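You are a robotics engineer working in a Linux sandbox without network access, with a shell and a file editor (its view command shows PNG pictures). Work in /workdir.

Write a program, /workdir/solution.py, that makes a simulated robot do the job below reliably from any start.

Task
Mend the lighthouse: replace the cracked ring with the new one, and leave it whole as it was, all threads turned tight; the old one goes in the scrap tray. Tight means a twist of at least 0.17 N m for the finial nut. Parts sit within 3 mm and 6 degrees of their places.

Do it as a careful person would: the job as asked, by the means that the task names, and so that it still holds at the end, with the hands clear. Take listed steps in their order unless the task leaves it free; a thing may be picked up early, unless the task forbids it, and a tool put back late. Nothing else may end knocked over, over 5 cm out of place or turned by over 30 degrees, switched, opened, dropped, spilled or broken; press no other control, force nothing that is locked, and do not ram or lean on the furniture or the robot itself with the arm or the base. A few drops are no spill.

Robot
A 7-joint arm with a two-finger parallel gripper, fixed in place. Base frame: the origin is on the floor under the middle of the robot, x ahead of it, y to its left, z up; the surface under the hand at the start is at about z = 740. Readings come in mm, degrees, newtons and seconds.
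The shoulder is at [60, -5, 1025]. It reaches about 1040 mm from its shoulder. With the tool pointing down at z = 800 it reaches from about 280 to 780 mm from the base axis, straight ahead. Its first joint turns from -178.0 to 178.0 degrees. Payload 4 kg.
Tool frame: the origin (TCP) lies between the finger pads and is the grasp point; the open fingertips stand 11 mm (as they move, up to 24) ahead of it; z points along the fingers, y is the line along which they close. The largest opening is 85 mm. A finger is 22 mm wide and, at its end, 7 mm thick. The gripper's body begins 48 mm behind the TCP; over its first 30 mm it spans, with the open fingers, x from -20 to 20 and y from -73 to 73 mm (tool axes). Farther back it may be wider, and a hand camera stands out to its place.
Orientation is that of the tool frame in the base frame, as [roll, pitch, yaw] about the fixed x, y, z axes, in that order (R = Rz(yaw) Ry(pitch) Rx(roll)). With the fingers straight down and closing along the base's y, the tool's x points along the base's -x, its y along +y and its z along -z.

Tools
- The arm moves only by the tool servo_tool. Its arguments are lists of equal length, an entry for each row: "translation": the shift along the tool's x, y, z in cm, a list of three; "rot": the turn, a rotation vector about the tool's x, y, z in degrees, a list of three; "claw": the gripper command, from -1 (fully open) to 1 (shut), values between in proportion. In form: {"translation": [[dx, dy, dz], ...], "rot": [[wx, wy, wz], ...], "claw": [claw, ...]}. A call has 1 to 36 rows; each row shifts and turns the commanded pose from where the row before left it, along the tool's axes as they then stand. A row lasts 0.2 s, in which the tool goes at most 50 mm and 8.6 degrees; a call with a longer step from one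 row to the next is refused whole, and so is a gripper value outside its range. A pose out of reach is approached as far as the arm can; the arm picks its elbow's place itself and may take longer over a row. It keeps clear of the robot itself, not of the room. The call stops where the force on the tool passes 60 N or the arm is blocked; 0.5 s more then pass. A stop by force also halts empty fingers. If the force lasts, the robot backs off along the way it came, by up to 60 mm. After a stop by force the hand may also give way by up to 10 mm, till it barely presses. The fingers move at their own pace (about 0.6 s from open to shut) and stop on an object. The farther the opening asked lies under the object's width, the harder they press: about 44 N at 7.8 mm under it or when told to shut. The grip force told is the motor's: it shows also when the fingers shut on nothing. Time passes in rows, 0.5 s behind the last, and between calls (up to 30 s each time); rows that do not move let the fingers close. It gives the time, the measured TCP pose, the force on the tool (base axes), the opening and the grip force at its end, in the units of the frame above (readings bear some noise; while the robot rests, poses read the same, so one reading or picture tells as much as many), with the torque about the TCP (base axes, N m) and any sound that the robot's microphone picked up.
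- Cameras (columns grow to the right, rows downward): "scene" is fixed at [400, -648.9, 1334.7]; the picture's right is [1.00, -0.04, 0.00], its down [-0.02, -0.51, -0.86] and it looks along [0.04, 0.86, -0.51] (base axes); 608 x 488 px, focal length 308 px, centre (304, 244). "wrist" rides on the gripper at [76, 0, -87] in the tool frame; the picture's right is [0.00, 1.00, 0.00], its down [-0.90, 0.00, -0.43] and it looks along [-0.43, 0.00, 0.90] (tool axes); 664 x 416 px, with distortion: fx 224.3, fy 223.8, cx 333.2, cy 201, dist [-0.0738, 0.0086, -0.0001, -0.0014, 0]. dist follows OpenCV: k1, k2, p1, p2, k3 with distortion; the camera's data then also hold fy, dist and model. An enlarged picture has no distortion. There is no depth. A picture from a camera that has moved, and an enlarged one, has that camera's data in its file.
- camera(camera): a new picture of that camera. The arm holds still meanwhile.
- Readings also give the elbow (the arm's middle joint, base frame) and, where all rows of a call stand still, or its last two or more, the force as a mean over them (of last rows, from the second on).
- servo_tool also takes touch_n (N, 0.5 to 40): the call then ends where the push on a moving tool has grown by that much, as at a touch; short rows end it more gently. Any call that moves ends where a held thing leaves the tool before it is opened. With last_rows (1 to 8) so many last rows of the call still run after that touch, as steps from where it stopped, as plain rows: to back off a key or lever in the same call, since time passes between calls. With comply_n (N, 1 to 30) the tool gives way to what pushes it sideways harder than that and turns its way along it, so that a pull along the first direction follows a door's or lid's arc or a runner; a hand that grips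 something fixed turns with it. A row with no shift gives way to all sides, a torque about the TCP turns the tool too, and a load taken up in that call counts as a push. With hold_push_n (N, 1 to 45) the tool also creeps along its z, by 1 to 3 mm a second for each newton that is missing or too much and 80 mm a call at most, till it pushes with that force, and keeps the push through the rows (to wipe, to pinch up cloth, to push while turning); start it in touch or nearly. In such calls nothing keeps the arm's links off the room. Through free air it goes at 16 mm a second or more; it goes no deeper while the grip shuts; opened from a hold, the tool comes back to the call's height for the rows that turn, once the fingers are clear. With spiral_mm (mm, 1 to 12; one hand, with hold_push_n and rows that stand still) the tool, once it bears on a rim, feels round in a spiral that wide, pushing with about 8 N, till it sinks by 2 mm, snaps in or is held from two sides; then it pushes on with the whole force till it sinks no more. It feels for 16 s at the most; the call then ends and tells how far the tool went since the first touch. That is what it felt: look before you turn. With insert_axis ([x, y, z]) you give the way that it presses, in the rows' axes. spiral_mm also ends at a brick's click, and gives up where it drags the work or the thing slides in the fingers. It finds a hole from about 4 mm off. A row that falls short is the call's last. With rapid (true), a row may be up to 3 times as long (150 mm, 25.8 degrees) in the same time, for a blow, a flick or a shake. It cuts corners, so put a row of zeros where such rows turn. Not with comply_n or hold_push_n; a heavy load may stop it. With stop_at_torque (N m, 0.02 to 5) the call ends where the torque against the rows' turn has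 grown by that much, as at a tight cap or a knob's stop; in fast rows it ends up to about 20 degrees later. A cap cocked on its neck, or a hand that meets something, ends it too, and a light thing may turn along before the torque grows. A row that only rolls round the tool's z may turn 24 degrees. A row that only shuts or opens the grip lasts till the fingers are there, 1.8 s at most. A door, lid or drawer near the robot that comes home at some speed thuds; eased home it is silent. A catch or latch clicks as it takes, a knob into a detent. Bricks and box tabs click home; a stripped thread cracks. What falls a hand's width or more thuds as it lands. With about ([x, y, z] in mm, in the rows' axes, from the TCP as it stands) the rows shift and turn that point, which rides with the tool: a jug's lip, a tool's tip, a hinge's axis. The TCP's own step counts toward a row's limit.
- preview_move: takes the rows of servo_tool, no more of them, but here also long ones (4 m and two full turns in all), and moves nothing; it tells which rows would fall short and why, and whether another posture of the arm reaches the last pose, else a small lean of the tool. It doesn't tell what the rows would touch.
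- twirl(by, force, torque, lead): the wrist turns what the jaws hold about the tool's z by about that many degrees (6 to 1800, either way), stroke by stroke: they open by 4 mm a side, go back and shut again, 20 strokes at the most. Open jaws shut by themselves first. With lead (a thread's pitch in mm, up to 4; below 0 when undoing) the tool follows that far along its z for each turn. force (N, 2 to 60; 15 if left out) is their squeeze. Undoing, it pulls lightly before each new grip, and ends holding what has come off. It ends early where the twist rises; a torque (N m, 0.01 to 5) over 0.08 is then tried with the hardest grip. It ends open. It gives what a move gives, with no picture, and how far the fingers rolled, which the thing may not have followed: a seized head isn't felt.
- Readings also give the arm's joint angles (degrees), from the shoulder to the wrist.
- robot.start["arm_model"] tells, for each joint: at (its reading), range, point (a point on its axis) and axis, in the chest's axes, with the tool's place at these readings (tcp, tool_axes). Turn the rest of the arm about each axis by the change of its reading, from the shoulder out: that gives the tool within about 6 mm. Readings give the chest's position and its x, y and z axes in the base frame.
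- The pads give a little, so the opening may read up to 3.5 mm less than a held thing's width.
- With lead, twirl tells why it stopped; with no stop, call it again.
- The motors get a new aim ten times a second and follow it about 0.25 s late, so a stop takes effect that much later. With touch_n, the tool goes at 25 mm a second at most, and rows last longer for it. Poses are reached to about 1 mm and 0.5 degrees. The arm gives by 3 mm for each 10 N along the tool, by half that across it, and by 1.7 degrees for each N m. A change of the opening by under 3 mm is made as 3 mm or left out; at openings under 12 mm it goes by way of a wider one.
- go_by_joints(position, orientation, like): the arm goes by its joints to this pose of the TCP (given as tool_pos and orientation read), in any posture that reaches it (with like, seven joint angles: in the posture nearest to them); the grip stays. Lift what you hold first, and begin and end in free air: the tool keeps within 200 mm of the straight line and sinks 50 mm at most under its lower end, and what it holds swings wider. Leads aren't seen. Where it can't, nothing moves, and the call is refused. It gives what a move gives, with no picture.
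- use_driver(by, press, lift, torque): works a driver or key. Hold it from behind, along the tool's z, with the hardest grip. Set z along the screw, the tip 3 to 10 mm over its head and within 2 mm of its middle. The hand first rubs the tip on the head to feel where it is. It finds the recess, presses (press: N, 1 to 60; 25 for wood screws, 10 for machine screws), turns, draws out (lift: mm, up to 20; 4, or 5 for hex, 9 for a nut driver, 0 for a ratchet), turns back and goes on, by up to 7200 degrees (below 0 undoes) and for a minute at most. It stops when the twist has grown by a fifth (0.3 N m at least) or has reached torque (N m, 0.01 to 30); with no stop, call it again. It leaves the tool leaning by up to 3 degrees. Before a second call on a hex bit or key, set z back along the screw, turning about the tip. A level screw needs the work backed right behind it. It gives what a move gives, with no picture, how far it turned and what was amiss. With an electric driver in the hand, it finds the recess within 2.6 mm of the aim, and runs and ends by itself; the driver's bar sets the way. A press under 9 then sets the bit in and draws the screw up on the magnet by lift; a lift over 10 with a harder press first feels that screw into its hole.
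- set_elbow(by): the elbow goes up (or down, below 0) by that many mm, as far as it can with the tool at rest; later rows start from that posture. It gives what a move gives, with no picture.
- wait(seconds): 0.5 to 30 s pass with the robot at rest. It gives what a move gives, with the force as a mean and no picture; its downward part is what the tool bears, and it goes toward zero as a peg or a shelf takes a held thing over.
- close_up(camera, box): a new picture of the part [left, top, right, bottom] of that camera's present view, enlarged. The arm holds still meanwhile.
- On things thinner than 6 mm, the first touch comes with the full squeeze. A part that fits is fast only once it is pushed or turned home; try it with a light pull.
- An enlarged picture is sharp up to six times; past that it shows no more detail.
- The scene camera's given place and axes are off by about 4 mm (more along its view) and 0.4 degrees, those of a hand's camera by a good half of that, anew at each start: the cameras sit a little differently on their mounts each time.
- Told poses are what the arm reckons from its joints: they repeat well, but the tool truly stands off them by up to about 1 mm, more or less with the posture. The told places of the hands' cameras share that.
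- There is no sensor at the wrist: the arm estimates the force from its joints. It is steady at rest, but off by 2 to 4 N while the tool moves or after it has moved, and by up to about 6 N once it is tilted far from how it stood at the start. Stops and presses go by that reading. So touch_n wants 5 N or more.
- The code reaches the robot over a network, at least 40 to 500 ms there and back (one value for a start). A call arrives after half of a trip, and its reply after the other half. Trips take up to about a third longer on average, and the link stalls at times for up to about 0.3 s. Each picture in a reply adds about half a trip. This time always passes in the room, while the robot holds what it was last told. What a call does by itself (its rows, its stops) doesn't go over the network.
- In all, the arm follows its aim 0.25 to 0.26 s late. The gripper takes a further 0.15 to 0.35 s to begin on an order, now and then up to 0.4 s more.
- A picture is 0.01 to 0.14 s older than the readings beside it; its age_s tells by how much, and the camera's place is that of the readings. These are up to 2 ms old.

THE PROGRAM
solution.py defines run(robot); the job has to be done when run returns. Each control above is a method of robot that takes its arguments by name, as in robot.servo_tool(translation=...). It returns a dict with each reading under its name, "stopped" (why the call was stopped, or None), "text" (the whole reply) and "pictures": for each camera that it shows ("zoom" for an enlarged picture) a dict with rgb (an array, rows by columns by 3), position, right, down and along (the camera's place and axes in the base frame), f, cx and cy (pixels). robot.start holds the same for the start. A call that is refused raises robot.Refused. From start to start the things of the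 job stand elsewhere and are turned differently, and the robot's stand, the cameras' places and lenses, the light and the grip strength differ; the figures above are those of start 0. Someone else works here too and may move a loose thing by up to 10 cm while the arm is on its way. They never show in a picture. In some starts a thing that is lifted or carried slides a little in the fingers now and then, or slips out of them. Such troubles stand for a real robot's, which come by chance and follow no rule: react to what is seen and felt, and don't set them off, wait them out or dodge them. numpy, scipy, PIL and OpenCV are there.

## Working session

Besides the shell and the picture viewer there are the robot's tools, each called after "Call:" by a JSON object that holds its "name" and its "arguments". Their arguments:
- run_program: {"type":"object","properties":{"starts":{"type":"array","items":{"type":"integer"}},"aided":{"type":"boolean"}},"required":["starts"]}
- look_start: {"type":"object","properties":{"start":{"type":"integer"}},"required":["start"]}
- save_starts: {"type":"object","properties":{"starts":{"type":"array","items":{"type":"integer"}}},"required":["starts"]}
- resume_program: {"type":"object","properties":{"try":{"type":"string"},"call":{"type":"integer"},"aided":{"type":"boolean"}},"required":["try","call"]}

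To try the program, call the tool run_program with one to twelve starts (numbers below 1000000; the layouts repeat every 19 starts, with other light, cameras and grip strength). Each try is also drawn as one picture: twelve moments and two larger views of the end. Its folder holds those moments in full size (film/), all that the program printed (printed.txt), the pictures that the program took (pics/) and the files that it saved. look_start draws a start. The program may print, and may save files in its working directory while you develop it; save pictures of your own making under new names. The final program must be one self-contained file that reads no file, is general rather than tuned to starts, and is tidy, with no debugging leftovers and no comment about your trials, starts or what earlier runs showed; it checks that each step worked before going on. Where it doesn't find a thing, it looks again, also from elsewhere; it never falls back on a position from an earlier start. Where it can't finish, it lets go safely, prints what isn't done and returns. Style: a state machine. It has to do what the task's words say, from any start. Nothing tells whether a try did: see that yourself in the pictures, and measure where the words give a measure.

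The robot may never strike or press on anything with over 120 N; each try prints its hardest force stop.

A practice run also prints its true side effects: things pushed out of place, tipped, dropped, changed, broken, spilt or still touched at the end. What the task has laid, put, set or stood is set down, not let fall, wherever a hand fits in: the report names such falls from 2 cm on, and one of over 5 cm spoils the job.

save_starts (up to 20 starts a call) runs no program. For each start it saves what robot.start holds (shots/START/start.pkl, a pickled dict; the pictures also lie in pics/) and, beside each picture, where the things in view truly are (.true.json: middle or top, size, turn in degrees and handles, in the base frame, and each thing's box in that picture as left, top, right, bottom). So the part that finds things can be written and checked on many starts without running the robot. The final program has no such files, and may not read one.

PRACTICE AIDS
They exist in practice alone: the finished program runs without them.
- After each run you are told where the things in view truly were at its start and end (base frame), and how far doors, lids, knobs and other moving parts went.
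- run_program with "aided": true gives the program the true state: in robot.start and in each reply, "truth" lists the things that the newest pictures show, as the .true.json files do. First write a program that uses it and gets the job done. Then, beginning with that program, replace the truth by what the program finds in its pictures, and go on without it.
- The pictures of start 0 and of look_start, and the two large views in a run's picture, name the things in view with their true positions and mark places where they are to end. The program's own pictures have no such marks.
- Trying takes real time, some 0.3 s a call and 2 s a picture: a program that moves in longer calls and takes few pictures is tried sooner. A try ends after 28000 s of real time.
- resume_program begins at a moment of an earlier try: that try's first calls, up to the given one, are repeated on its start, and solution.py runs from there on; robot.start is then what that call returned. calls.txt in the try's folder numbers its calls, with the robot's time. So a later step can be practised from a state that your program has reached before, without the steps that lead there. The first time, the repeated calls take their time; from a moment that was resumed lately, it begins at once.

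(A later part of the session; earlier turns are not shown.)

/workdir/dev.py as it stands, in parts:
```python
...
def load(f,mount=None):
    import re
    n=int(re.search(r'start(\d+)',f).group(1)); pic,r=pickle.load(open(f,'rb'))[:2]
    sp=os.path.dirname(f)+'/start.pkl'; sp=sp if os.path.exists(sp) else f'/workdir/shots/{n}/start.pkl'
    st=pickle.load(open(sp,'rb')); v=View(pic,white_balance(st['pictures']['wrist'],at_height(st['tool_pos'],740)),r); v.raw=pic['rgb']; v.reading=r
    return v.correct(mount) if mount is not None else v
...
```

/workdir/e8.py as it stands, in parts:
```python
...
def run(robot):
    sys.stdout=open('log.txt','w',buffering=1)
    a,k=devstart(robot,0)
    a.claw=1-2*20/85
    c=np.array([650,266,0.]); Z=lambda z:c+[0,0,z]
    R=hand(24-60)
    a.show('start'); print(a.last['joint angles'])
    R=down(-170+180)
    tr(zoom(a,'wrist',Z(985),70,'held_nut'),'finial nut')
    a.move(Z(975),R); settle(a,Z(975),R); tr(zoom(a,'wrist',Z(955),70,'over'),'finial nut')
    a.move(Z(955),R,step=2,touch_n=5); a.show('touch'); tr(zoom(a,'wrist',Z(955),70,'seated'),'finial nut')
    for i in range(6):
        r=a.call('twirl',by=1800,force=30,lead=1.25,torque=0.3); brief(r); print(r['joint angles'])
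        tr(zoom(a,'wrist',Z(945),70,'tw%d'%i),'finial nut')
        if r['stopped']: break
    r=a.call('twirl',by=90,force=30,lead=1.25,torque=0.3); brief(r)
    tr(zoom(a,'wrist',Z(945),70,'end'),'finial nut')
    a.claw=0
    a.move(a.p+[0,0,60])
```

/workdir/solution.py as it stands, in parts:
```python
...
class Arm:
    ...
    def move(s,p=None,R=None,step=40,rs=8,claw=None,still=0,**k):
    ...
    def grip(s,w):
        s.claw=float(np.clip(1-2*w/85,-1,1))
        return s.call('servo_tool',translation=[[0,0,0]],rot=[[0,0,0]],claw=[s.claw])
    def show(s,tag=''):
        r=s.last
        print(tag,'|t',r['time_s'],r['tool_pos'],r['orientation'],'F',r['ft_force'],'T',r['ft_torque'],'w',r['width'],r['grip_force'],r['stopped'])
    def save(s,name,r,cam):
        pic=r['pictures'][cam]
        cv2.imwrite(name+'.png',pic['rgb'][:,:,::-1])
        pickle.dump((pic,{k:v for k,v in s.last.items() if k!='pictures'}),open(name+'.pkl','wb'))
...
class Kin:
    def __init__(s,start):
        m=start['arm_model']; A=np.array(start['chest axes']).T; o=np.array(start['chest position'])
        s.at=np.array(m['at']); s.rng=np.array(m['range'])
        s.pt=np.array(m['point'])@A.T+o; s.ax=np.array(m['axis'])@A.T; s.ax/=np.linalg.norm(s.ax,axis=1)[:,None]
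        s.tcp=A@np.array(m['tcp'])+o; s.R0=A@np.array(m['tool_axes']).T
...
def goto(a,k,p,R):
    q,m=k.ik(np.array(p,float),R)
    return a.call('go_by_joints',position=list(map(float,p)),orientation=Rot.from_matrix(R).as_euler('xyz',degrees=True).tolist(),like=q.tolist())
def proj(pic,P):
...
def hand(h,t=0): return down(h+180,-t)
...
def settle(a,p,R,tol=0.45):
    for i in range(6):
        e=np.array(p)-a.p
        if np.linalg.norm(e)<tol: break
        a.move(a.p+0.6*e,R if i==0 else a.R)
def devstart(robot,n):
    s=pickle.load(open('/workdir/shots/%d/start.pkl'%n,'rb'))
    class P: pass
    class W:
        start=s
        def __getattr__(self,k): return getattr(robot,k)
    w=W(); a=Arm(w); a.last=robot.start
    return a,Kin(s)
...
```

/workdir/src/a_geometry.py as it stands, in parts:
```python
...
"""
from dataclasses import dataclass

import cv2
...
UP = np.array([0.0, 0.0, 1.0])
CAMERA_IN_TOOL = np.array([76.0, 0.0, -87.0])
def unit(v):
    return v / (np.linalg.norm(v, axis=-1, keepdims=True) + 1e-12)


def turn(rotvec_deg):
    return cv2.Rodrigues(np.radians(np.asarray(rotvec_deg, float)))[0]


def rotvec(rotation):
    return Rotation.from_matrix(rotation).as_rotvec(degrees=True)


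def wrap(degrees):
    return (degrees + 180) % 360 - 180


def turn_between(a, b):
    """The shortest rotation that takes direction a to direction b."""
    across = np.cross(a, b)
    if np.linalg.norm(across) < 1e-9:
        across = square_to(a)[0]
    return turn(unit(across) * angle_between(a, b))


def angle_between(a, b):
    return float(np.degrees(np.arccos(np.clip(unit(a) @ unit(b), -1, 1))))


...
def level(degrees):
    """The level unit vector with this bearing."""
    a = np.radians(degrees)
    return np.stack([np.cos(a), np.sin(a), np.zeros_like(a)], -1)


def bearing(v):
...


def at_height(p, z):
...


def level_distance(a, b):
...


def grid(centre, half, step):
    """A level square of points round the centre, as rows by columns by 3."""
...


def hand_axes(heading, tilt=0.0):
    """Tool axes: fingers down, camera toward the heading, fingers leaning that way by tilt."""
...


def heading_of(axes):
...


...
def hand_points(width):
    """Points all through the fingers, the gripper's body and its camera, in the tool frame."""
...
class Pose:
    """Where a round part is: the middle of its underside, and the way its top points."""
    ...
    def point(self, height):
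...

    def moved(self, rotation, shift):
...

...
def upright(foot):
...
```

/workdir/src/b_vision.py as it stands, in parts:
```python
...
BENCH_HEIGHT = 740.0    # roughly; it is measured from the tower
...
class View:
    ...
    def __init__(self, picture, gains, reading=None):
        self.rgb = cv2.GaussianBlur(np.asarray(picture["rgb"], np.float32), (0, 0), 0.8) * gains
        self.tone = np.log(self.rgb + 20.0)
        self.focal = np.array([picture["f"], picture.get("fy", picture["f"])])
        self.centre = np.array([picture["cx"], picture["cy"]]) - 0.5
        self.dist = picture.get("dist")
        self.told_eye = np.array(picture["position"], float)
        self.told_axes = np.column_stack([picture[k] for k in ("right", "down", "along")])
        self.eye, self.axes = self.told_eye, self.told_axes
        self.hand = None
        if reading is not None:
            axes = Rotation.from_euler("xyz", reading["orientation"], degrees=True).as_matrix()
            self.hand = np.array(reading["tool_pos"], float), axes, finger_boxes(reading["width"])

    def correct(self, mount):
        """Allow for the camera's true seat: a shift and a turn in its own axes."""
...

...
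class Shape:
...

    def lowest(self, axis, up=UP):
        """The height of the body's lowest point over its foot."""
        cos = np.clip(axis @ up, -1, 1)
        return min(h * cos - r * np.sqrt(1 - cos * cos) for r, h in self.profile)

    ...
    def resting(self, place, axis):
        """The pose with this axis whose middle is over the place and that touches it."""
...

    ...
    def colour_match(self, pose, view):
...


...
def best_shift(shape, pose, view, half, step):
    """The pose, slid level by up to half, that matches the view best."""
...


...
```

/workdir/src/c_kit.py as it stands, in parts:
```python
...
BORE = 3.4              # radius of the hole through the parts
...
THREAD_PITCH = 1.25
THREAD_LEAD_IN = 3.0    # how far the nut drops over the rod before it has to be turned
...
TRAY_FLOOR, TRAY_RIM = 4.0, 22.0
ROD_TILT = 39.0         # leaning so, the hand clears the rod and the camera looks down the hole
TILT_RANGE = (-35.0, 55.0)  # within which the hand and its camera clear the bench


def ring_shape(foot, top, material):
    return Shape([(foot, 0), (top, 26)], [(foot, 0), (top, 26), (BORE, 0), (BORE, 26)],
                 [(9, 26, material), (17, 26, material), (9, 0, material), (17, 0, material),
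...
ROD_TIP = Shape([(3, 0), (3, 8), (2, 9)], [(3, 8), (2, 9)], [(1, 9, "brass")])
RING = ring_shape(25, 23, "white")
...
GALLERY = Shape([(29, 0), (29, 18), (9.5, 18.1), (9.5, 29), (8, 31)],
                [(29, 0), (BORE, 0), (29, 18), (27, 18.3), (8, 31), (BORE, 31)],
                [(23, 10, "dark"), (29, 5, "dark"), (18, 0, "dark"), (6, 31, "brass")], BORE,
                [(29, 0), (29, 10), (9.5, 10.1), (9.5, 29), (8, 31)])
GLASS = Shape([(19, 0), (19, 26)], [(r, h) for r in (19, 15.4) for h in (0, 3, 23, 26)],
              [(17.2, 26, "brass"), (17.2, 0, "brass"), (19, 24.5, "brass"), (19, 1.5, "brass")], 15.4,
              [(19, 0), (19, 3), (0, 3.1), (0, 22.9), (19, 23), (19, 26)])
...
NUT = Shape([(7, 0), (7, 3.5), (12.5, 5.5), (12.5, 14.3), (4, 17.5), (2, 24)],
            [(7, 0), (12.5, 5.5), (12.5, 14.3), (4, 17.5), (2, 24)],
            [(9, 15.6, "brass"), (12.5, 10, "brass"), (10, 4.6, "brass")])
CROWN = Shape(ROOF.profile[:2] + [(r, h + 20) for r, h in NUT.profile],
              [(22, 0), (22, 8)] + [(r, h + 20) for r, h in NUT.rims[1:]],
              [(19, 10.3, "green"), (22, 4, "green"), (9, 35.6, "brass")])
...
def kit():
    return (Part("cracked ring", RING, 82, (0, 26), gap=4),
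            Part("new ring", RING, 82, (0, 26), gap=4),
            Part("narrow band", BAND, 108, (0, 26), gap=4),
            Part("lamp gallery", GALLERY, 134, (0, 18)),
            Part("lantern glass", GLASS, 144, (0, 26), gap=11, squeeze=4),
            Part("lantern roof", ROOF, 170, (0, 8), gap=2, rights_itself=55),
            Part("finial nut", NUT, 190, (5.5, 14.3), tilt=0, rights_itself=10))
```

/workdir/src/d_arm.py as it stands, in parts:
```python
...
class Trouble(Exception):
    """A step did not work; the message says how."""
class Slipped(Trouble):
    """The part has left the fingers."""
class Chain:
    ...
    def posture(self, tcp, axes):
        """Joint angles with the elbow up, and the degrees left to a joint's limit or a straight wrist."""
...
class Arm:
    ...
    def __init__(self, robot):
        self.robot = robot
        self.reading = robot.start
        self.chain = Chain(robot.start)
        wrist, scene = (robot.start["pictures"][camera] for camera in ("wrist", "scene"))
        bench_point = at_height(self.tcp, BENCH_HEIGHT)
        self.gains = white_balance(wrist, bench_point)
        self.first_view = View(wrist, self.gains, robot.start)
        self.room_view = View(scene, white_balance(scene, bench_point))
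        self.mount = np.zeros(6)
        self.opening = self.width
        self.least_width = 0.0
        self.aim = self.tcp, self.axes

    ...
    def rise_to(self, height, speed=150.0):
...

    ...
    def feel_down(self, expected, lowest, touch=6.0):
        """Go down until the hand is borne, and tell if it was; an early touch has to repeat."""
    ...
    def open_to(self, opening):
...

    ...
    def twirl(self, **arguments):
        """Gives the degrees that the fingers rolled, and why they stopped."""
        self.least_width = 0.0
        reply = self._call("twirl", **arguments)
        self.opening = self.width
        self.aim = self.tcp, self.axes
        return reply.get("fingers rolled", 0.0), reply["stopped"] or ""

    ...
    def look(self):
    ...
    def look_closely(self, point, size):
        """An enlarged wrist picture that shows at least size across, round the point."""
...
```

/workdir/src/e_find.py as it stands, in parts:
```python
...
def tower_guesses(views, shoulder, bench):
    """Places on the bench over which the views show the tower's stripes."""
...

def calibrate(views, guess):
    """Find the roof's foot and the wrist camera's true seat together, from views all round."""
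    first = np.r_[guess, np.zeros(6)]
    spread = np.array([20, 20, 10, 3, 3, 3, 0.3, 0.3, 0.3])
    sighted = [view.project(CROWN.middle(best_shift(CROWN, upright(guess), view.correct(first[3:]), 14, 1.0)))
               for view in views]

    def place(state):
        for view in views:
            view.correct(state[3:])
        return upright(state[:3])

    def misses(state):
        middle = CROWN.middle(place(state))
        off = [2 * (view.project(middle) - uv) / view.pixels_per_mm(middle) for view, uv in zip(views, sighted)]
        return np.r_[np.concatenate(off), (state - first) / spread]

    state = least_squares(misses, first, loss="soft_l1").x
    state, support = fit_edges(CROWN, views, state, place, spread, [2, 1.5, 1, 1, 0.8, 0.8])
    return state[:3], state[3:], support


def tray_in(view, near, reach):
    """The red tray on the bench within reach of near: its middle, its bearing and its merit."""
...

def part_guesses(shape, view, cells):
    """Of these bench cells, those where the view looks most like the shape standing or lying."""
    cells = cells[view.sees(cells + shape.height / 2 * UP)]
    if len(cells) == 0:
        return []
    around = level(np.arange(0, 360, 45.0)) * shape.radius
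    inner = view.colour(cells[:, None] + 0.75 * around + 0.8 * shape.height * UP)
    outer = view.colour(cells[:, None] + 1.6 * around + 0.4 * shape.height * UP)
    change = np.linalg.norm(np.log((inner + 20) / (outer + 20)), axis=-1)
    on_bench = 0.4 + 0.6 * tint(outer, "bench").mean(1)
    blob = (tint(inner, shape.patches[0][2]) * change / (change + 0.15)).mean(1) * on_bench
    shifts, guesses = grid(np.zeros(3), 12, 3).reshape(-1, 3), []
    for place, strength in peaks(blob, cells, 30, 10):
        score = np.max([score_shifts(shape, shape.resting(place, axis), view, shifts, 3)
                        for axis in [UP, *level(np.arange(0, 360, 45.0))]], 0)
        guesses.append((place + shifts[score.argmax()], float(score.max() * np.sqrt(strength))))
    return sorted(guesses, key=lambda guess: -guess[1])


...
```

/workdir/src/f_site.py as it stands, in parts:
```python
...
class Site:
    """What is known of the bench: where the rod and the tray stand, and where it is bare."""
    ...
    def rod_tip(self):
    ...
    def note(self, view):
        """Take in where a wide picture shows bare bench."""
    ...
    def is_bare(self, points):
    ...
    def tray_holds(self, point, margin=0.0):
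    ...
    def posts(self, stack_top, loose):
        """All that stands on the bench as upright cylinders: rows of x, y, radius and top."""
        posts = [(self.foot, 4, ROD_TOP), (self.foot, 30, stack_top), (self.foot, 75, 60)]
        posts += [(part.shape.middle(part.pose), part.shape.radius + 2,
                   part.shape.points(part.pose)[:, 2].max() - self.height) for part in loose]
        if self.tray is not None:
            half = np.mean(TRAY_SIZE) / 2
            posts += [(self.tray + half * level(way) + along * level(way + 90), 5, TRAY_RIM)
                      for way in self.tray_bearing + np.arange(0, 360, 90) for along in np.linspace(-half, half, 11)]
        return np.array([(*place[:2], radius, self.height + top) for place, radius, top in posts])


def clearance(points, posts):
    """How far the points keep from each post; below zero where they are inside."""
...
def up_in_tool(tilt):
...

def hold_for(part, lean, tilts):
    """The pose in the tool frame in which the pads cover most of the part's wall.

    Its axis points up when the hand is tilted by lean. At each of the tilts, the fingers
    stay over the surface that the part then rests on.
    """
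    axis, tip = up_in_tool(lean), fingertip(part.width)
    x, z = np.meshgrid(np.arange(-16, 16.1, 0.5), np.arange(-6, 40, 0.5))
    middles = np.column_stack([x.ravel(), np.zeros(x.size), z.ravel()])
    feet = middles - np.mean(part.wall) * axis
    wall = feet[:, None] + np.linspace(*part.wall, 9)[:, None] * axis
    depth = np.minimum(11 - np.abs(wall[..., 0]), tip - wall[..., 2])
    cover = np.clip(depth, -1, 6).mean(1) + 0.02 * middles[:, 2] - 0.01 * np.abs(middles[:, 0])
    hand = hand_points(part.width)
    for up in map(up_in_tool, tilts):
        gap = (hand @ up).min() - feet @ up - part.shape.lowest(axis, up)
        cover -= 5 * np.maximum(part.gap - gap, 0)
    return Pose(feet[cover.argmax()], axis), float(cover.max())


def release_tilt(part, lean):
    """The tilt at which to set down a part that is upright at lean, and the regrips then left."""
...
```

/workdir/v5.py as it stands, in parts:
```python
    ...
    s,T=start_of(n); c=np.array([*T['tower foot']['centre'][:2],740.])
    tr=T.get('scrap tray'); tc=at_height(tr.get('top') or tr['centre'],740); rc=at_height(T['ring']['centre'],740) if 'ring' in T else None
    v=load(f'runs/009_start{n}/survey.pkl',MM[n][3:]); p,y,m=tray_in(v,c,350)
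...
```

```bash
cd /workdir && python - <<'E'
p='/workdir/src/f_site.py'; s=open(p).read()
s=s.replace('''def hold_for(part, lean, tilts):''','''def hold_for(part, lean, tilts):''')
s=s.replace('''    hand = hand_points(part.width)
    for up''','''    hand, least = hand_points(part.width), part.gap if abs(lean - part.tilt) < 1 else 2.5
    for up''').replace("np.maximum(part.gap - gap, 0)","np.maximum(least - gap, 0)")
s=s.replace("part.shape.points(part.pose)[:, 2].max() - self.height)","part.shape.points(part.pose)[:, 2].max() + 5 - self.height)")
open(p,'w').write(s)
p='/workdir/src/b_vision.py'; s=open(p).read()
s=s.replace('''    def lowest(self, axis, up=UP):''','''    def threaded(self):
        """The shape as it shows with the rod through its hole."""
        return replace(self, rims=[rim for rim in self.rims if rim[0] != BORE])

    def lowest(self, axis, up=UP):''')
open(p,'w').write(s)
p='/workdir/src/a_geometry.py'; s=open(p).read()
s=s.replace("from dataclasses import dataclass\n","from collections import Counter\nfrom dataclasses import dataclass, replace\nfrom enum import Enum\n")
open(p,'w').write(s)
E
cat > src/g_hand.py <<'E'
# ----------------------------------------------------------------- getting about the bench

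class Mover:
    """Chooses poses for the hand, and takes it there clear of all that is known to stand about."""

    def __init__(self, robot):
        self.arm = Arm(robot)
        self.site = None
        self.parts = kit()
        self.old, self.new, _, self.gallery, self.glass, self.roof, self.nut = self.parts
        self.stack = [self.old, *self.parts[2:]]
        self.part = None            # the one being worked on
        self.hold = None            # its pose in the tool frame, while it is held

    def loose(self):
        return [part for part in self.parts if part.pose and part not in self.stack and part is not self.part]

    def posts(self):
        top = max([part.seat + part.shape.height for part in self.stack], default=self.new.seat)
        return self.site.posts(top, self.loose())

    def held_pose(self):
        return self.hold.moved(self.arm.axes, self.arm.tcp)

    def headings(self, point, step=10.0):
        return self.arm.chain.outward(point) + np.arange(-150, 150.1, step)

    def strain(self, tcp, axes):
        """A cost for nearness to the joints' limits and for turning the hand far."""
        ease = self.arm.chain.posture(tcp, axes)[1]
        if ease < 4:
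            return np.inf
        return 2 * max(28 - ease, 0) + 0.06 * abs(wrap(heading_of(axes) - heading_of(self.arm.axes)))

    def crowding(self, tcp, axes, opening, middle):
        """A cost for the hand's nearness to things, as it works on a part with this middle."""
        points = tcp + hand_points(opening) @ axes.T
        gaps = clearance(points, self.posts())
        if gaps[:2].min() < 2:
            return np.inf
        low = np.clip(1 - (points[:, 2] - self.site.height) / 140, 0, 1)
        unknown = ~self.site.is_bare(points) & (level_distance(points, middle) > 36)
        ease_above = self.arm.chain.posture(tcp + 220 * UP, axes)[1]
        return (3 * max(15 - gaps[:3].min(), 0) + 4 * max(8 - gaps[3:].min(initial=8), 0)
                + 150 * (low @ unknown) / (low.sum() + 1) + min(max(15 - ease_above, 0), 25))

    @staticmethod
    def cheapest(options, what):
        """The last entries of the option that begins with the least cost."""
        best = min(options, key=lambda option: option[0], default=[np.inf])
        if best[0] == np.inf:
            raise Trouble(f"there is no way to {what}")
        return best[1:]

    def highest(self, tcp, axes):
        """The pose raised into free air, as far as the arm reaches."""
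        for height in np.arange(self.site.height + 350, tcp[2], -15):
            if self.arm.chain.posture(at_height(tcp, height), axes)[1] > 8:
                return at_height(tcp, height)
        return tcp

    def travel(self, tcp, axes):
        """Rise as far as the way needs, cross over and come straight down to the pose."""
        arm, posts = self.arm, self.posts()
        start, facing = arm.aim
        points = hand_points(arm.width)
        if self.hold:
            points = np.vstack([points, self.part.shape.points(self.hold)])
        swing = rotvec(facing.T @ axes)
        way = [(start + t * (tcp - start), facing @ turn(t * swing)) for t in np.linspace(0, 1, 21)]
        height = max(start[2], tcp[2])
        for place, turned in way:
            at = at_height(place, 0) + points @ turned.T
            over = np.linalg.norm(at[:, None, :2] - posts[:, :2], axis=-1) < posts[:, 2] + 20
            tops = np.where(over, posts[:, 3], self.site.height + 20).max(1)
            height = max(height, (tops + 16 - at[:, 2]).max())
        ease = min(arm.chain.posture(at_height(place, height), turned)[1] for place, turned in way[1::2])
        if ease < 3 or np.linalg.norm(swing) > 140 or abs(arm.reading["joint angles"][2]) > 40:
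            arm.rise_to(max(height, self.highest(start, facing)[2] - 10))
            arm.swing(self.highest(at_height(tcp, height), axes), axes)
        else:
            arm.rise_to(height)
            arm.move(at_height(tcp, height), axes, speed=120)
        if arm.aim[0][2] > tcp[2] + 0.5:
            arm.move(tcp, axes)

    def viewpoint(self, point, tilts=(12, 25, 39), unlike=None):
        """A pose high over the bench that has the point well in view, beyond the fingers."""
        options = []
        for heading in self.headings(point, 25):
            for tilt in tilts:
                axes = hand_axes(heading, tilt)
                sight = axes @ unit(np.array([-0.2, 0, 1]))
                eye = point + sight * (BENCH_HEIGHT + 440 - point[2]) / sight[2]
                tcp = eye - axes @ CAMERA_IN_TOOL
                cost = self.strain(tcp, axes) + 0.3 * (tilt - tilts[0])
                if self.site and level_distance(point, self.site.foot) > 35:
                    line = point + np.linspace(0.05, 0.5, 10)[:, None] * (eye - point)
                    cost += 2 * max(25 - clearance(line, self.posts()[1:2])[0], 0)
                if unlike is not None:
                    cost += max(125 - abs(wrap(heading - unlike)), 0)
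                options.append((cost, tcp, axes))
        return self.cheapest(options, "look there")

    def overlook(self, point, **options):
        self.travel(*self.viewpoint(point, **options))

    def look_around(self):
        view = self.arm.look()
        self.site.note(view)
        return view

    def plan_grip(self, part):
        """The hand's pose for taking a loose part, how it is then held, and its tilt for letting go."""
        pose, options, holds = part.pose, [], {}
        middle = part.shape.middle(pose)
        for heading, tilt in self.grip_ways(part):
            axes = hand_axes(heading, tilt)
            across = pose.axis @ axes[:, 1]
            if abs(across) > 0.25:
                continue
            axes = turn_between(axes[:, 1], unit(axes[:, 1] - across * pose.axis)) @ axes
            lean = np.degrees(np.arctan2(pose.axis @ axes[:, 0], -pose.axis @ axes[:, 2]))
            release, regrips = release_tilt(part, lean)
            if release is None:
                continue
            key = round(lean), round(tilt)
            if key not in holds:
                holds[key] = hold_for(part, lean, [tilt, release])
            hold, cover = holds[key]
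            tcp = pose.foot - axes @ hold.foot
            cost = self.strain(tcp, axes) + 70 * regrips + 10 * max(1.5 - cover, 0) + 60 * abs(across)
            if cost < np.inf:
                cost += self.crowding(tcp, axes, part.width + SPARE_OPENING, middle)
            options.append((cost, tcp, axes, hold, release))
        return self.cheapest(options, f"take the {part.name}")

    def grip_ways(self, part):
        """Headings and tilts of the hand that are worth trying on the part as it lies."""
        pose = part.pose
        if pose.lean < 2:
            return [(heading, tilt) for heading in self.headings(pose.foot) for tilt in {part.tilt, 20.0, 0.0}]
        tilts = np.arange(TILT_RANGE[0], TILT_RANGE[1] + 1, 5)
        if pose.lean > 178:
            return [(heading, tilt) for heading in self.headings(pose.foot, 15) for tilt in TILT_RANGE]
        ways = []
        for heading in bearing(pose.axis) + np.arange(0, 360, 15):
            direct = part.tilt - np.degrees(np.arctan2(pose.axis @ level(heading), pose.axis[2]))
            ways += [(heading, tilt) for tilt in [*tilts, direct] if TILT_RANGE[0] <= tilt <= TILT_RANGE[1]]
        return ways

    def plan_release(self, place, tilt, opening):
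        """The hand's pose for setting the held part down on this place."""
        shape, options = self.part.shape, []
        for heading in self.headings(place):
            axes = hand_axes(heading, tilt)
            axis = axes @ self.hold.axis
            if angle_between(axis, UP) < 6:
                axes, axis = turn_between(axis, UP) @ axes, UP
            tcp = shape.resting(place, axis).foot - axes @ self.hold.foot
            cost = self.strain(tcp, axes)
            if cost < np.inf:
                cost += self.crowding(tcp, axes, opening, place)
                cost += 30 * abs(axis @ level(self.arm.chain.outward(place)))
            options.append((cost, tcp, axes))
        return self.cheapest(options, f"set the {self.part.name} down")

    def free_spot(self, shunned):
        """A place on bare bench, near the tower and within easy reach, with room all round."""
        site, shoulder = self.site, self.arm.chain.shoulder
        room = site.room()
        for x, y, radius, _ in [*self.posts(), *[(*spot[:2], 0, 0) for spot in shunned]]:
            room = np.minimum(room, level_distance(site.cells, np.array([x, y, 0])) - radius)
        reach = level_distance(site.cells, shoulder)
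        farthest = min(level_distance(site.foot, shoulder) + 30, 640)
        cost = (level_distance(site.cells, site.foot) + 5 * np.maximum(80 - room, 0)
                + 3 * np.maximum(390 - reach, 0) + 3 * np.maximum(reach - farthest, 0) + 1e4 * (room < 45))
        if cost.min() > 1e4:
            raise Trouble("there is no bare spot on the bench")
        return site.cells.reshape(-1, 3)[cost.argmin()]


E
cat > src/h_job.py <<'E'
# ------------------------------------------------------------------------------- the job

State = Enum("State", "SURVEY CALIBRATE FIND_TRAY DECIDE UNSCREW LIFT_OFF SET_ASIDE FIND PICK_UP "
                      "SCRAP THREAD START_NUT TIGHTEN INSPECT GIVE_UP DONE")
TRIES = 5           # of one step with one part
BORNE_OUT = 0.5     # the share of a shape's edges that a picture has to show


class Mender(Mover):
    """The state machine: each state is a method that does one step and names the next."""

    def __init__(self, robot):
        super().__init__(robot)
        self.goal = list(self.parts[1:])
        self.crown = None           # the roof's foot, as first seen
        self.rod_heading = None     # of the hand, for all work on the rod
        self.release = None         # the tilt at which to set the held part down
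        self.glass_aboard = False   # the glass stands in the gallery while that is off the rod
        self.scrapped = False
        self.tight = False
        self.inspected = False
        self.shunned = []           # spots where setting down did not work
        self.troubles = Counter()
        self.state = State.SURVEY

    def run(self):
        for _ in range(200):
            if self.state is State.DONE:
                break
            try:
                self.state = getattr(self, self.state.name.lower())()
            except Trouble as trouble:
                self.state = self.after(trouble)
        else:
            self.give_up()

    @property
    def attempt(self):
        return self.troubles[self.state, self.part]

    def after(self, trouble):
        """The state to go on with when a step has not worked."""
        print(f"{self.state.name.lower()}, {self.part.name if self.part else 'tower'}: {trouble}")
        self.troubles[self.state, self.part] += 1
        if isinstance(trouble, Slipped):
            self.part.pose = upright(at_height(self.arm.tcp, self.site.height))
            self.hold = None
            self.leave_stack(self.part)
            if self.part is self.gallery and self.glass_aboard:
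                self.glass_aboard, self.glass.pose = False, self.part.pose
        if self.attempt >= TRIES:
            return State.GIVE_UP
        if isinstance(trouble, Slipped) or (self.state is State.PICK_UP and not self.hold):
            return State.FIND
        if self.state is State.CALIBRATE:
            return State.SURVEY
        return self.state

    def leave_stack(self, part):
        if part in self.stack:
            self.glass_aboard |= part is self.gallery and self.glass in self.stack
            del self.stack[self.stack.index(part):]

    # ---- getting to know the bench

    def survey(self):
        """Find the tower by its stripes, and make sure of it from above."""
        arm, self.site = self.arm, None
        views = [arm.room_view, arm.first_view]
        if self.troubles:
            way = arm.chain.outward(arm.first_view.hand[0]) + (0, 35, -35, 70, -70)[self.troubles.total() % 5]
            arm.swing(at_height(arm.chain.shoulder + 380 * level(way), BENCH_HEIGHT + 400), hand_axes(way, 30))
            views = [arm.look()]
        for guess in tower_guesses(views, arm.chain.shoulder, BENCH_HEIGHT):
            crown = upright(guess + self.roof.seat * UP)
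            arm.swing(*self.viewpoint(crown.foot))
            view = arm.look_closely(CROWN.middle(crown), 150)
            crown, support = fit_pose(CROWN, best_shift(CROWN, crown, view, 50, 2), [view], lean=0.5)
            if support > BORNE_OUT and CROWN.colour_match(crown, view) > 0.3:
                self.crown = at_height(crown.foot, guess[2] + self.roof.seat)
                return State.CALIBRATE
        raise Trouble("it is not in view")

    def calibrate(self):
        """Measure the tower's top from all round, which also tells how the camera sits."""
        arm, top = self.arm, self.crown + 25 * UP
        self.site = Site(self.crown - self.roof.seat * UP)
        outward = arm.chain.outward(top)
        self.rod_heading, = self.cheapest(
            [(sum(self.strain(top + rise * UP, hand_axes(heading, ROD_TILT)) for rise in (-90, 60))
              + 0.1 * abs(heading - outward), heading) for heading in self.headings(top)], "reach the tower")
        close, wide = [arm.look_closely(top, 90)], [arm.first_view, arm.look()]
        self.travel(top + 75 * UP, hand_axes(self.rod_heading, ROD_TILT))
        close.append(arm.look_closely(top, 80))
        arm.move(top + 80 * UP, hand_axes(outward))
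        for heading in outward + np.array([-120, 120, 0]):
            arm.swing(top + 80 * UP, hand_axes(heading))
            close.append(arm.look_closely(top, 80))
            wide.append(arm.look())
        crown, mount, support = calibrate(close, self.crown)
        if support < 0.6:
            raise Trouble("the views of its top do not agree")
        self.crown, arm.mount = crown, mount
        self.site = Site(crown - self.roof.seat * UP)
        for view in wide:
            self.site.note(view.correct(mount))
        return State.FIND_TRAY

    def find_tray(self):
        self.locate_tray()
        return State.DECIDE

    def locate_tray(self):
        """Look for the tray where it was, then round the tower, until it is seen from close by."""
        site = self.site
        places = [site.foot if site.tray is None else site.tray]
        places += list(site.foot + 200 * level(self.arm.chain.outward(site.foot) + np.array([90, -90, 180])))
        for _ in range(8):
            if not places:
                break
            place = places.pop(0)
            self.overlook(place)
            middle, way, merit = tray_in(self.look_around(), place, 330)
            if merit > 0.33 and level_distance(middle, place) > 40:
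                places.insert(0, middle)
            elif merit > 0.33:
                site.tray, site.tray_bearing, _ = tray_in(self.arm.look_closely(middle, 200), middle, 15)
                return
        raise Trouble("the scrap tray is not in view")

    def decide(self):
        """Choose the part to work on from what is on the rod."""
        if self.new.pose is None:
            self.part = self.new
            return State.FIND
        if self.stack != self.goal[:len(self.stack)]:
            self.part = self.gallery if self.stack[-1] is self.glass else self.stack[-1]
            return State.UNSCREW if self.part is self.nut else State.LIFT_OFF
        if not self.scrapped or self.stack != self.goal:
            self.part = self.goal[len(self.stack)] if self.scrapped else self.old
            return State.PICK_UP
        self.part = self.nut
        return State.INSPECT if self.tight else State.TIGHTEN

    # ---- seeing parts

    def see(self, shape, pose, shift, lean=0.01, slide=0):
        """Measure a shape near the pose from where the hand is; None if it is not there."""
        view = self.arm.look_closely(shape.middle(pose), 2 * shape.radius + 2 * slide + 24)
        if slide:
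            pose = best_shift(shape, pose, view, slide, 1.5)
        pose, support = fit_pose(shape, pose, [view], shift, lean)
        return pose if support > BORNE_OUT and shape.colour_match(pose, view) > 0.3 else None

    def see_loose(self, part):
        flat = min(part.pose.lean, 180 - part.pose.lean) < 0.1
        return self.see(part.shape, part.pose, (4, 4, 0.01 if flat else 0.5), 0.01 if flat else 2, slide=12)

    def rod_pose(self, part):
        """The hand's pose for holding the part on its seat, and the part's pose in it."""
        axes = hand_axes(self.rod_heading, part.tilt)
        hold = hold_for(part, part.tilt, [part.tilt])[0]
        return self.site.seat(part).foot - axes @ hold.foot, axes, hold

    def see_seated(self, part):
        """The part's pose if it is on the rod, on or just over its seat."""
        seat = self.site.seat(part)
        if part is self.nut:
            tries = (self.see(NUT, upright(seat.foot + rise * UP), (0.3, 0.3, 3)) for rise in (1, 6))
            return next((pose for pose in tries if pose), None)
        pose = self.see(part.shape.threaded(), seat, (2, 2, 3), 1, slide=3)
        return pose if pose and np.linalg.norm(pose.foot - seat.foot) < 4 else None

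    def check_seat(self, part):
        """Look from over the rod, and enter the part in the stack if it is there."""
        tcp, axes, _ = self.rod_pose(part)
        self.travel(at_height(tcp, max(tcp[2] + 45, self.site.rod_tip[2] + 30)), axes)
        pose = self.see_seated(part)
        if pose:
            part.pose = pose
            self.stack.append(part)
            if part is self.gallery:
                self.glass_aboard = False
                if self.see_seated(self.glass):
                    self.stack.append(self.glass)
                elif self.glass.pose is None:
                    self.glass.pose = upright(self.site.foot)
        return pose is not None

    def find(self):
        """Look for the part on the rod, round where it was last seen, and then farther off."""
        site, part = self.site, self.part
        self.arm.open_to(part.width + SPARE_OPENING)
        last = at_height(part.pose.foot if part.pose else site.foot, site.height)
        if part.pose and level_distance(last, site.foot) < 50 and self.check_seat(part):
            return State.DECIDE
        ways = self.arm.chain.outward(site.foot) + 25 * self.attempt + np.array([180, -90, 90, 0])
        places = [last, *sorted(site.foot + 180 * level(ways), key=lambda place: level_distance(place, last)),
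                  *(site.foot + 380 * level(ways[:3]))]
        guesses, refuted = [], []
        for count, place in enumerate(places):
            try:
                self.overlook(place)
            except Trouble:
                continue
            guesses += self.guesses_near(place, last)
            for guess, merit in sorted(guesses, key=lambda entry: -entry[1])[:2 + count]:
                if merit < 0.4 - 0.05 * count or any(level_distance(guess, other) < 25 for other in refuted):
                    continue
                pose = self.examine(guess)
                if pose:
                    part.pose = pose
                    return State.DECIDE
                refuted.append(guess)
        raise Trouble("it is not in view")

    def guesses_near(self, place, last):
        site, part, view = self.site, self.part, self.look_around()
        cells = grid(place, 360, 4).reshape(-1, 3)
        free = (level_distance(cells, site.foot) > 38) & (level_distance(cells, self.arm.chain.shoulder) < 800)
        for other in self.loose():
            if other.shape is part.shape or other.shape is GALLERY and part is self.nut:
                free &= level_distance(cells, other.pose.foot) > 30
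        return [(guess, merit * np.exp(-level_distance(guess, last) / 1500))
                for guess, merit in part_guesses(part.shape, view, cells[free])]

    def examine(self, place):
        """The part's pose from two views of the place, or None if it is not there."""
        shape, views, heading = self.part.shape, [], None
        for _ in range(2):
            try:
                self.overlook(place, tilts=(30, 39), unlike=heading)
            except Trouble:
                return None
            heading = heading_of(self.arm.axes)
            views.append(self.arm.look_closely(place + 20 * UP, 140))
        pose, support = any_pose(shape, place, views)
        if support < BORNE_OUT or np.mean([shape.colour_match(pose, view) for view in views]) < 0.4:
            return None
        if shape is GLASS and pose.lean > 90:
            pose = Pose(pose.point(shape.height), -pose.axis)
        if min(pose.lean, 180 - pose.lean) < 6:
            axis = UP * np.sign(pose.axis[2])
            middle = shape.middle(pose)
            flat = shape.resting(at_height(middle, self.site.height), axis)
            if np.linalg.norm(shape.middle(flat) - middle) > 2.5:
                flat = Pose(middle - axis * shape.height / 2, axis)
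            pose = fit_pose(shape, flat, views, (2, 2, 0.01), 0.01, 1.0)[0]
        return pose

    # ---- taking the tower apart

    def close_on(self, tcp, hold, pose):
        """Come down round the part with open fingers, and grip it."""
        arm, part = self.arm, self.part
        if arm.feel_down(tcp[2], tcp[2], touch=8) and arm.tcp[2] > tcp[2] + 2.5:
            arm.shift(40 * UP)
            raise Trouble("the fingers met something on their way down")
        arm.settle(np.zeros(3), at_height(tcp, max(tcp[2], arm.tcp[2] - 0.5)), within=0.5)
        in_tool = Pose((pose.foot - arm.tcp) @ arm.axes * [1, 0, 1], hold.axis)
        if not arm.grip(part.width, part.squeeze):
            arm.open_to(part.width + SPARE_OPENING)
            arm.shift(40 * UP)
            raise Trouble("the fingers did not close on it")
        self.hold = in_tool

    def reach_nut(self):
        """Bring the open fingers round the nut, in line with the rod; gives the nut's height."""
        arm = self.arm
        tcp, axes, hold = self.rod_pose(self.nut)
        arm.open_to(self.nut.width + SPARE_OPENING)
        if level_distance(arm.tcp, tcp) > 3 or arm.tcp[2] > tcp[2] + 15:
            self.travel(tcp + 40 * UP, axes)
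            arm.feel_down(tcp[2] + 6, tcp[2] + 6, touch=8)
        arm.move(at_height(tcp, arm.aim[0][2]), hand_axes(heading_of(arm.axes)), speed=15)
        pose = self.see_seated(self.nut)
        if pose is None:
            raise Slipped("it is not on the rod")
        rise = pose.foot[2] - self.site.seat(self.nut).foot[2]
        arm.settle(np.zeros(3), tcp + max(rise, 0) * UP)
        return rise

    def unscrew(self):
        arm = self.arm
        for _ in range(7):
            self.reach_nut()
            arm.twirl(by=-1800, force=40, lead=-THREAD_PITCH)
            if arm.width < self.nut.width + 3 and arm.grip(self.nut.width, self.nut.squeeze):
                self.hold, self.release = self.rod_pose(self.nut)[2], 0.0
                return self.draw_off()
        raise Trouble("it does not come off its thread")

    def lift_off(self):
        arm, part = self.arm, self.part
        tcp, axes, hold = self.rod_pose(part)
        arm.open_to(part.width + SPARE_OPENING)
        self.travel(tcp + 45 * UP, axes)
        pose = self.see_seated(part)
        if pose is None:
            raise Trouble("it is not on its seat")
        pose = upright(at_height(pose.foot, self.site.seat(part).foot[2]))
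        tcp = pose.foot - axes @ hold.foot
        arm.move(tcp + 14 * UP, speed=60)
        self.close_on(tcp, hold, pose)
        self.release = part.tilt
        return self.draw_off()

    def draw_off(self):
        """Lift the held part straight off the rod; let go of it again if it sticks."""
        arm = self.arm
        clear = arm.aim[0] + (self.site.rod_tip[2] + 18 - self.held_pose().foot[2]) * UP
        if all(arm.move(clear, speed=25, touch=12) for _ in range(3)):
            self.let_go(self.part.width + SPARE_OPENING)
            raise Trouble("it sticks on the rod")
        self.leave_stack(self.part)
        return State.SCRAP if self.part is self.old else State.SET_ASIDE

    def let_go(self, opening):
        self.part.pose, self.hold = self.held_pose(), None
        self.arm.open_to(opening)
        self.arm.shift(45 * UP, speed=60)

    def set_down(self, place, opening):
        """Lower the held part until it is borne at the place, let go, and see that it stands there."""
        arm, part = self.arm, self.part
        tcp, axes = self.plan_release(place, self.release, opening)
        self.travel(tcp + 50 * UP, axes)
        arm.move(tcp + 30 * UP, speed=60)
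        borne = arm.feel_down(tcp[2], tcp[2] - 8)
        if not borne or arm.tcp[2] > tcp[2] + 10:
            arm.shift(45 * UP, speed=60)
            raise Trouble("something is in the way" if borne else "nothing bears it")
        self.let_go(opening)
        standing = part.pose.lean < 60
        part.pose = part.shape.resting(at_height(part.shape.middle(part.pose), place[2]),
                                       UP if standing else part.pose.axis)
        pose = self.see_loose(part)
        part.pose = pose or part.pose
        return pose is not None

    def set_aside(self):
        if self.attempt:
            self.look_around()
        spot = self.free_spot(self.shunned)
        self.shunned.append(spot)
        seen = self.set_down(spot, self.part.width + SPARE_OPENING)
        self.shunned.pop()
        self.look_around()
        return State.DECIDE if seen else State.FIND

    def scrap(self):
        self.locate_tray()
        seen = self.set_down(self.site.tray + TRAY_FLOOR * UP, self.part.width + 7)
        self.locate_tray()
        self.scrapped = seen and self.site.tray_holds(RING.middle(self.old.pose), 20)
        return State.DECIDE if seen else State.FIND

    # ---- building it up again

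    def pick_up(self):
        """Take a loose part; if it cannot be taken as the rod needs it, it is set down anew."""
        arm, part = self.arm, self.part
        if part is self.old and self.site.tray_holds(RING.middle(part.pose), 20) and self.attempt == 0:
            self.scrapped = True
            return State.DECIDE
        tcp, axes, hold, self.release = self.plan_grip(part)
        arm.open_to(part.width + SPARE_OPENING)
        self.travel(tcp + 50 * UP, axes)
        pose = self.see_loose(part)
        if pose is None:
            raise Trouble("it is no longer where it was")
        part.pose, tcp = pose, pose.foot - axes @ hold.foot
        arm.move(at_height(tcp, arm.aim[0][2]))
        self.close_on(tcp, hold, pose)
        arm.shift(40 * UP, speed=60)
        if part is self.old:
            return State.SCRAP
        if angle_between(hold.axis, up_in_tool(part.tilt)) > 2:
            return State.SET_ASIDE
        return State.START_NUT if part is self.nut else State.THREAD

    def aim_at_rod(self):
        """Hold the part just short of the rod, and measure both in one picture; gives the rod's tip."""
        arm, part, tip = self.arm, self.part, self.site.rod_tip
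        axes = hand_axes(self.rod_heading, part.tilt)
        short = level(self.rod_heading) * (part.shape.radius + 22)
        self.travel(tip + 18 * UP - short - axes @ self.hold.foot, axes)
        shift = (0.7, 0.7, 4) if part is self.nut else (3, 3, 4)
        held = self.see(part.shape, self.held_pose(), shift, 2, slide=0 if part is self.nut else 3)
        if held is None:
            raise Trouble("it does not show in the fingers")
        self.hold = held.moved(arm.axes.T, -arm.tcp @ arm.axes)
        rod = upright(tip - ROD_TIP.height * UP)
        view = arm.look_closely(tip, 30)
        rod, support = fit_pose(ROD_TIP, best_shift(ROD_TIP, rod, view, 2, 0.25), [view], (1, 1, 0.01), 0.01, 0.6)
        return at_height(rod.foot, tip[2]) if support > BORNE_OUT else tip

    def stand_over(self, point):
        """Hold the part upright with its foot at the point."""
        arm = self.arm
        axes = turn_between(arm.aim[1] @ self.hold.axis, UP) @ arm.aim[1]
        tcp = point - axes @ self.hold.foot
        if level_distance(tcp, arm.tcp) > 8:
            arm.move(at_height(tcp, max(tcp[2], arm.aim[0][2])), axes, speed=60)
        arm.move(tcp, axes, speed=40)
        arm.settle(self.hold.foot, point)

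    def lower_foot(self, expected, lowest):
        """Lower the held part by feel; gives the height of its foot where it is borne, or None."""
        above = self.arm.tcp[2] - self.held_pose().foot[2]
        borne = self.arm.feel_down(expected + above, lowest + above)
        return self.held_pose().foot[2] if borne else None

    def thread(self):
        """Put the held part over the rod and down on its seat."""
        arm, part = self.arm, self.part
        tip, seat = self.aim_at_rod(), self.site.seat(part).foot[2]
        for offset in PROBES:
            self.stand_over(tip + offset + 9 * UP)
            if self.lower_foot(tip[2], tip[2] - 9) is None:
                break
        else:
            arm.shift(18 * UP, speed=40)
            raise Trouble("its hole does not find the rod")
        height = self.lower_foot(seat, seat - 6)
        if height is None or height > seat + 9:
            self.stand_over(tip + 18 * UP)
            raise Trouble("it does not go down to its seat")
        self.let_go(part.width + SPARE_OPENING)
        if not self.check_seat(part):
            raise Slipped("it does not show on its seat")
        return State.DECIDE

    def start_nut(self):
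        """Drop the nut's hole over the rod's tip, and give it the first half turn."""
        arm, tip = self.arm, self.aim_at_rod()
        self.stand_over(tip + 4.5 * arm.axes[:, 1] + 8 * UP)
        on_top = self.lower_foot(tip[2], tip[2] - 6)
        if on_top is None:
            arm.shift(25 * UP, speed=40)
            raise Trouble("it does not meet the rod")
        for offset in PROBES:
            arm.shift(4 * UP, speed=40)
            self.stand_over(at_height(tip + offset, on_top + 4))
            height = self.lower_foot(on_top - THREAD_LEAD_IN, on_top - THREAD_LEAD_IN - 4)
            if height is not None and height < on_top - THREAD_LEAD_IN / 2:
                break
        else:
            arm.shift(25 * UP, speed=40)
            raise Trouble("its hole does not find the rod")
        foot, way = self.held_pose().foot, -60 * np.sign(wrap(self.rod_heading - arm.chain.outward(tip)))
        for _ in range(3):
            axes = turn(-40 * UP) @ arm.aim[1]
            foot = foot - (0.2 + THREAD_PITCH * 40 / 360) * UP
            arm.move(foot - axes @ self.hold.foot, axes)
        self.hold = None
        self.stack.append(self.nut)
        return State.TIGHTEN

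    def tighten(self):
        """Run the nut down until it stops twice over, then lean on it with the hardest grip."""
        arm, stops = self.arm, 0
        for _ in range(8):
            rise = self.reach_nut()
            if stops >= 2 and rise < 1.5:
                break
            rolled, why = arm.twirl(by=1800, force=40, lead=THREAD_PITCH, torque=0.3)
            stops = (stops + 1 if abs(rolled) < 60 else 1) if "twist" in why else 0
        else:
            raise Trouble("it does not come down tight")
        if not arm.grip(self.nut.width, self.nut.width):
            raise Trouble("the fingers did not close on it")
        arm.move(arm.aim[0], turn(-15 * UP) @ arm.aim[1])
        self.tight = True
        arm.open_to(self.nut.width + SPARE_OPENING)
        arm.shift(45 * UP, speed=60)
        return State.DECIDE

    # ---- ending

    def inspect(self):
        """See that the tower is as high as it was, and that the cracked ring is in the tray."""
        self.overlook(self.crown, tilts=(39,))
        crown = self.see(CROWN, upright(self.crown), (0.7, 0.7, 3))
        if crown is None or abs(crown.foot[2] - self.crown[2]) > 2.5:
            raise Trouble("the tower's top is not where it was")
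        self.part = self.old
        self.locate_tray()
        pose = self.see(RING, self.old.pose, (4, 4, 1), 3, slide=24)
        if pose is None or not self.site.tray_holds(RING.middle(pose), 15):
            self.scrapped = False
            return State.FIND
        print("The new ring is in, the nut is tight, and the cracked ring is in the scrap tray.")
        return State.DONE

    def give_up(self):
        """Put down what is held, draw the hand clear, and say what is left to do."""
        for step in (self.set_aside, self.put_down_here):
            try:
                if self.hold:
                    step()
            except Trouble as trouble:
                print(f"letting go of the {self.part.name}: {trouble}")
                self.hold = self.hold if self.arm.least_width else None
        try:
            self.arm.open_to(max(self.arm.width, 45))
            self.arm.rise_to(BENCH_HEIGHT + 280, speed=60)
        except Trouble as trouble:
            print(f"drawing back: {trouble}")
        undone = [f"the {part.name} is not on the tower" for part in self.goal if part not in self.stack]
        undone += ["the cracked ring is not in the scrap tray"] * (not self.scrapped)
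        undone += ["the nut is not known to be tight"] * (not self.tight)
        print("Not done: " + "; ".join(undone or ["the last look did not bear the work out"]) + ".")
        return State.DONE

    def put_down_here(self):
        self.arm.feel_down(BENCH_HEIGHT, BENCH_HEIGHT)
        self.let_go(self.part.width + SPARE_OPENING)


def run(robot):
    Mender(robot).run()
E
python - <<'E'
p='/workdir/src/c_kit.py'; s=open(p).read()
s=s.replace('''clear the bench
''','''clear the bench
SPARE_OPENING = 15.0    # the open fingers stand this much wider than the part
PROBES = [np.zeros(3), *(1.1 * level(np.arange(0, 720, 120) + np.repeat([0, 60], 3))),
          *(2.2 * level(np.arange(0, 360, 40)))]    # level shifts at which a hole is tried on the rod
''',1)
open(p,'w').write(s)
p='/workdir/src/h_job.py'; s=open(p).read()
s=s.replace('''        foot, way = self.held_pose().foot, -60 * np.sign(wrap(self.rod_heading - arm.chain.outward(tip)))
''','''        foot = self.held_pose().foot
''')
open(p,'w').write(s)
E
cat > src/z_dev.py <<'E'


# ===== development wrapper (not part of the final program) =====
import sys, pickle, time, traceback, os
np.set_printoptions(suppress=True, precision=2, linewidth=200)
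_T = {}; _N = [0, 0]; _M = [None]
class _Spy:
    def __init__(s, robot, start):
        s._r = robot; s.start = start; s.Refused = robot.Refused
    def __getattr__(s, k):
        f = getattr(s._r, k)
        def g(**a):
            r = f(**a); _N[0] += 1
            for t in r.get('truth', []): _T[t['name']] = dict(t, call=_N[0])
            if r.get('pictures') and _M[0]:
                pic = list(r['pictures'].values())[0]; arm = _M[0].arm
                pickle.dump((pic, {k: v for k, v in arm.reading.items() if k != 'pictures'}, arm.mount, dict(_T)), open('v%03d.pkl' % _N[0], 'wb'))
            x = [l for l in r['text'].split('\n') if l.startswith(('heard', 'stopped', 'fingers rolled')) or 'short' in l or 'reach' in l]
            if x: print('      [%d] %s t=%s tcp %s w %s F %s: %s' % (_N[0], k, r.get('time_s'), r.get('tool_pos'), r.get('width'), r.get('ft_force'), ' / '.join(l[:70] for l in x)))
            if k == 'go_by_joints': print('      [%d] joints' % _N[0], r['tool_pos'], r['joint angles'])
            return r
        return g
_NAME = {'new ring': 'ring'}
def _err(shape, pose, name):
    t = _T.get(_NAME.get(name, name))
    if not t or 'centre' not in t: return ''
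    return 'err %s lean %.1f/%s%s' % ((shape.middle(pose) - t['centre']).round(1), pose.lean, t.get('tilt'), '' if t['call'] == _N[0] else ' (old)')
_fit = fit_pose; _quiet = [0]
def fit_pose(shape, pose, views, *a, **k):
    p, s = _fit(shape, pose, views, *a, **k)
    if not _quiet[0]:
        m = _M[0]; name = next((q.name for q in ([m.part] if m.part else []) + list(m.parts) if q.shape.profile is shape.profile), 'rod' if shape is ROD_TIP else 'crown')
        print('   [%d] fit %s sup %.2f col %.2f foot %s moved %s %s' % (_N[0], name, s, shape.colour_match(p, views[0]), p.foot, p.foot - pose.foot, _err(shape, p, name)))
    return p, s
_any = any_pose
def any_pose(shape, place, views):
    _quiet[0] = 1; t = time.time(); p, s = _any(shape, place, views); _quiet[0] = 0
    print('   [%d] any_pose sup %.2f col %s foot %s axis %s %s %.1fs' % (_N[0], s, [round(shape.colour_match(p, v), 2) for v in views], p.foot, p.axis, _err(shape, p, _M[0].part.name), time.time() - t))
    return p, s
def _tap(name, show):
    f = globals()[name]
    def g(*a, **k):
        r = f(*a, **k); print('   [%d] %s' % (_N[0], name), show(r)); return r
    globals()[name] = g
_tap('part_guesses', lambda r: [(p[:2].round().tolist(), round(m, 2)) for p, m in r[:4]])
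_tap('tray_in', lambda r: (r, _T.get('scrap tray', {}).get('top')))
_tap('calibrate', lambda r: (r, _T.get('lantern roof', {}).get('centre')))
_cheap = Mover.cheapest
def _cheapest(options, what):
    r = _cheap(options, what)
    if what != 'look there': print('   plan %s cost %.0f' % (what, min(o[0] for o in options)), (r[0], 'heading %.0f tilt %.0f' % (heading_of(r[1]), np.degrees(np.arcsin(r[1][2, 0])))) if len(r) > 1 else r)
    return r
Mover.cheapest = staticmethod(_cheapest)
def _dump(m):
    def plain(o):
        if isinstance(o, Part): return ('part', m.parts.index(o))
        if isinstance(o, Pose): return ('pose', o.foot, o.axis)
        if isinstance(o, list): return [plain(x) for x in o]
        return o
    d = {k: plain(v) for k, v in m.__dict__.items() if k not in ('arm', 'site', 'parts', 'troubles', 'state')}
    return dict(d=d, state=m.state.name, poses=[plain(p.pose) for p in m.parts], site=m.site and m.site.__dict__, arm={k: getattr(m.arm, k) for k in ('mount', 'opening', 'least_width', 'aim')})
def _restore(m, s):
    def full(o):
        if isinstance(o, tuple) and o and isinstance(o[0], str): return m.parts[o[1]] if o[0] == 'part' else Pose(o[1], o[2])
        if isinstance(o, list): return [full(x) for x in o]
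        return o
    for k, v in s['d'].items(): setattr(m, k, full(v))
    for p, q in zip(m.parts, s['poses']): p.pose = full(q)
    m.site = Site(s['site']['foot']); m.site.__dict__.update(s['site']); m.arm.__dict__.update(s['arm']); m.state = State[s['state']]
def _wrap(name):
    f = getattr(Mender, name)
    def g(m):
        if m.state.name.lower() == name:
            if name != 'decide': print('== [%d] t=%s %s %s  stack %s' % (_N[0], m.arm.reading['time_s'], name, m.part and m.part.name, len(m.stack)))
            pickle.dump(_dump(m), open('s%03d_%s.pkl' % (_N[0], name), 'wb'))
            r = HOOK(m, name)
            if r: return r
        return f(m)
    setattr(Mender, name, g)
for _s in State:
    if _s is not State.DONE: _wrap(_s.name.lower())
RESUME = None
def HOOK(m, name): return None
def run(robot):
    out = sys.stdout; sys.stdout = open('log.txt', 'w', buffering=1)
    start = robot.start
    if 'arm_model' not in start:
        d, n = RESUME; start = pickle.load(open('/workdir/runs/%s/start.pkl' % d, 'rb')); _N[0] = n
    pickle.dump(dict(start), open('start.pkl', 'wb'))
    for t in start.get('truth', []): _T[t['name']] = dict(t, call=0)
    m = _M[0] = Mender(_Spy(robot, start))
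    if _N[0]:
        import glob
        _restore(m, pickle.load(open(sorted(glob.glob('/workdir/runs/%s/s%03d_*.pkl' % (d, n)), key=os.path.getmtime)[0], 'rb'))); m.arm.reading = robot.start
    try: m.run()
    except Exception: traceback.print_exc(file=sys.stdout)
    print('END t=%s calls %d' % (m.arm.reading['time_s'], _N[0]))
    sys.stdout = out
    print(''.join(l[:150] for l in open('log.txt') if not l.startswith(('  ', '==')))[-600:])
E
cat > build.sh <<'E'
#!/bin/bash
# build.sh final | dev [extra.py]
cd /workdir
if [ "$1" = final ]; then cat src/[a-y]_*.py > solution.py; else cat src/[a-z]_*.py $2 > solution.py; fi
python -c "import ast;ast.parse(open('solution.py').read())" && wc -l solution.py
E
chmod +x build.sh; ./build.sh dev; python -c "import solution"; python -m pyflakes solution.py 2>&1 | head; python --version
```

```text
1725 solution.py
python3.13: No module named pyflakes
Python 3.13.15
```

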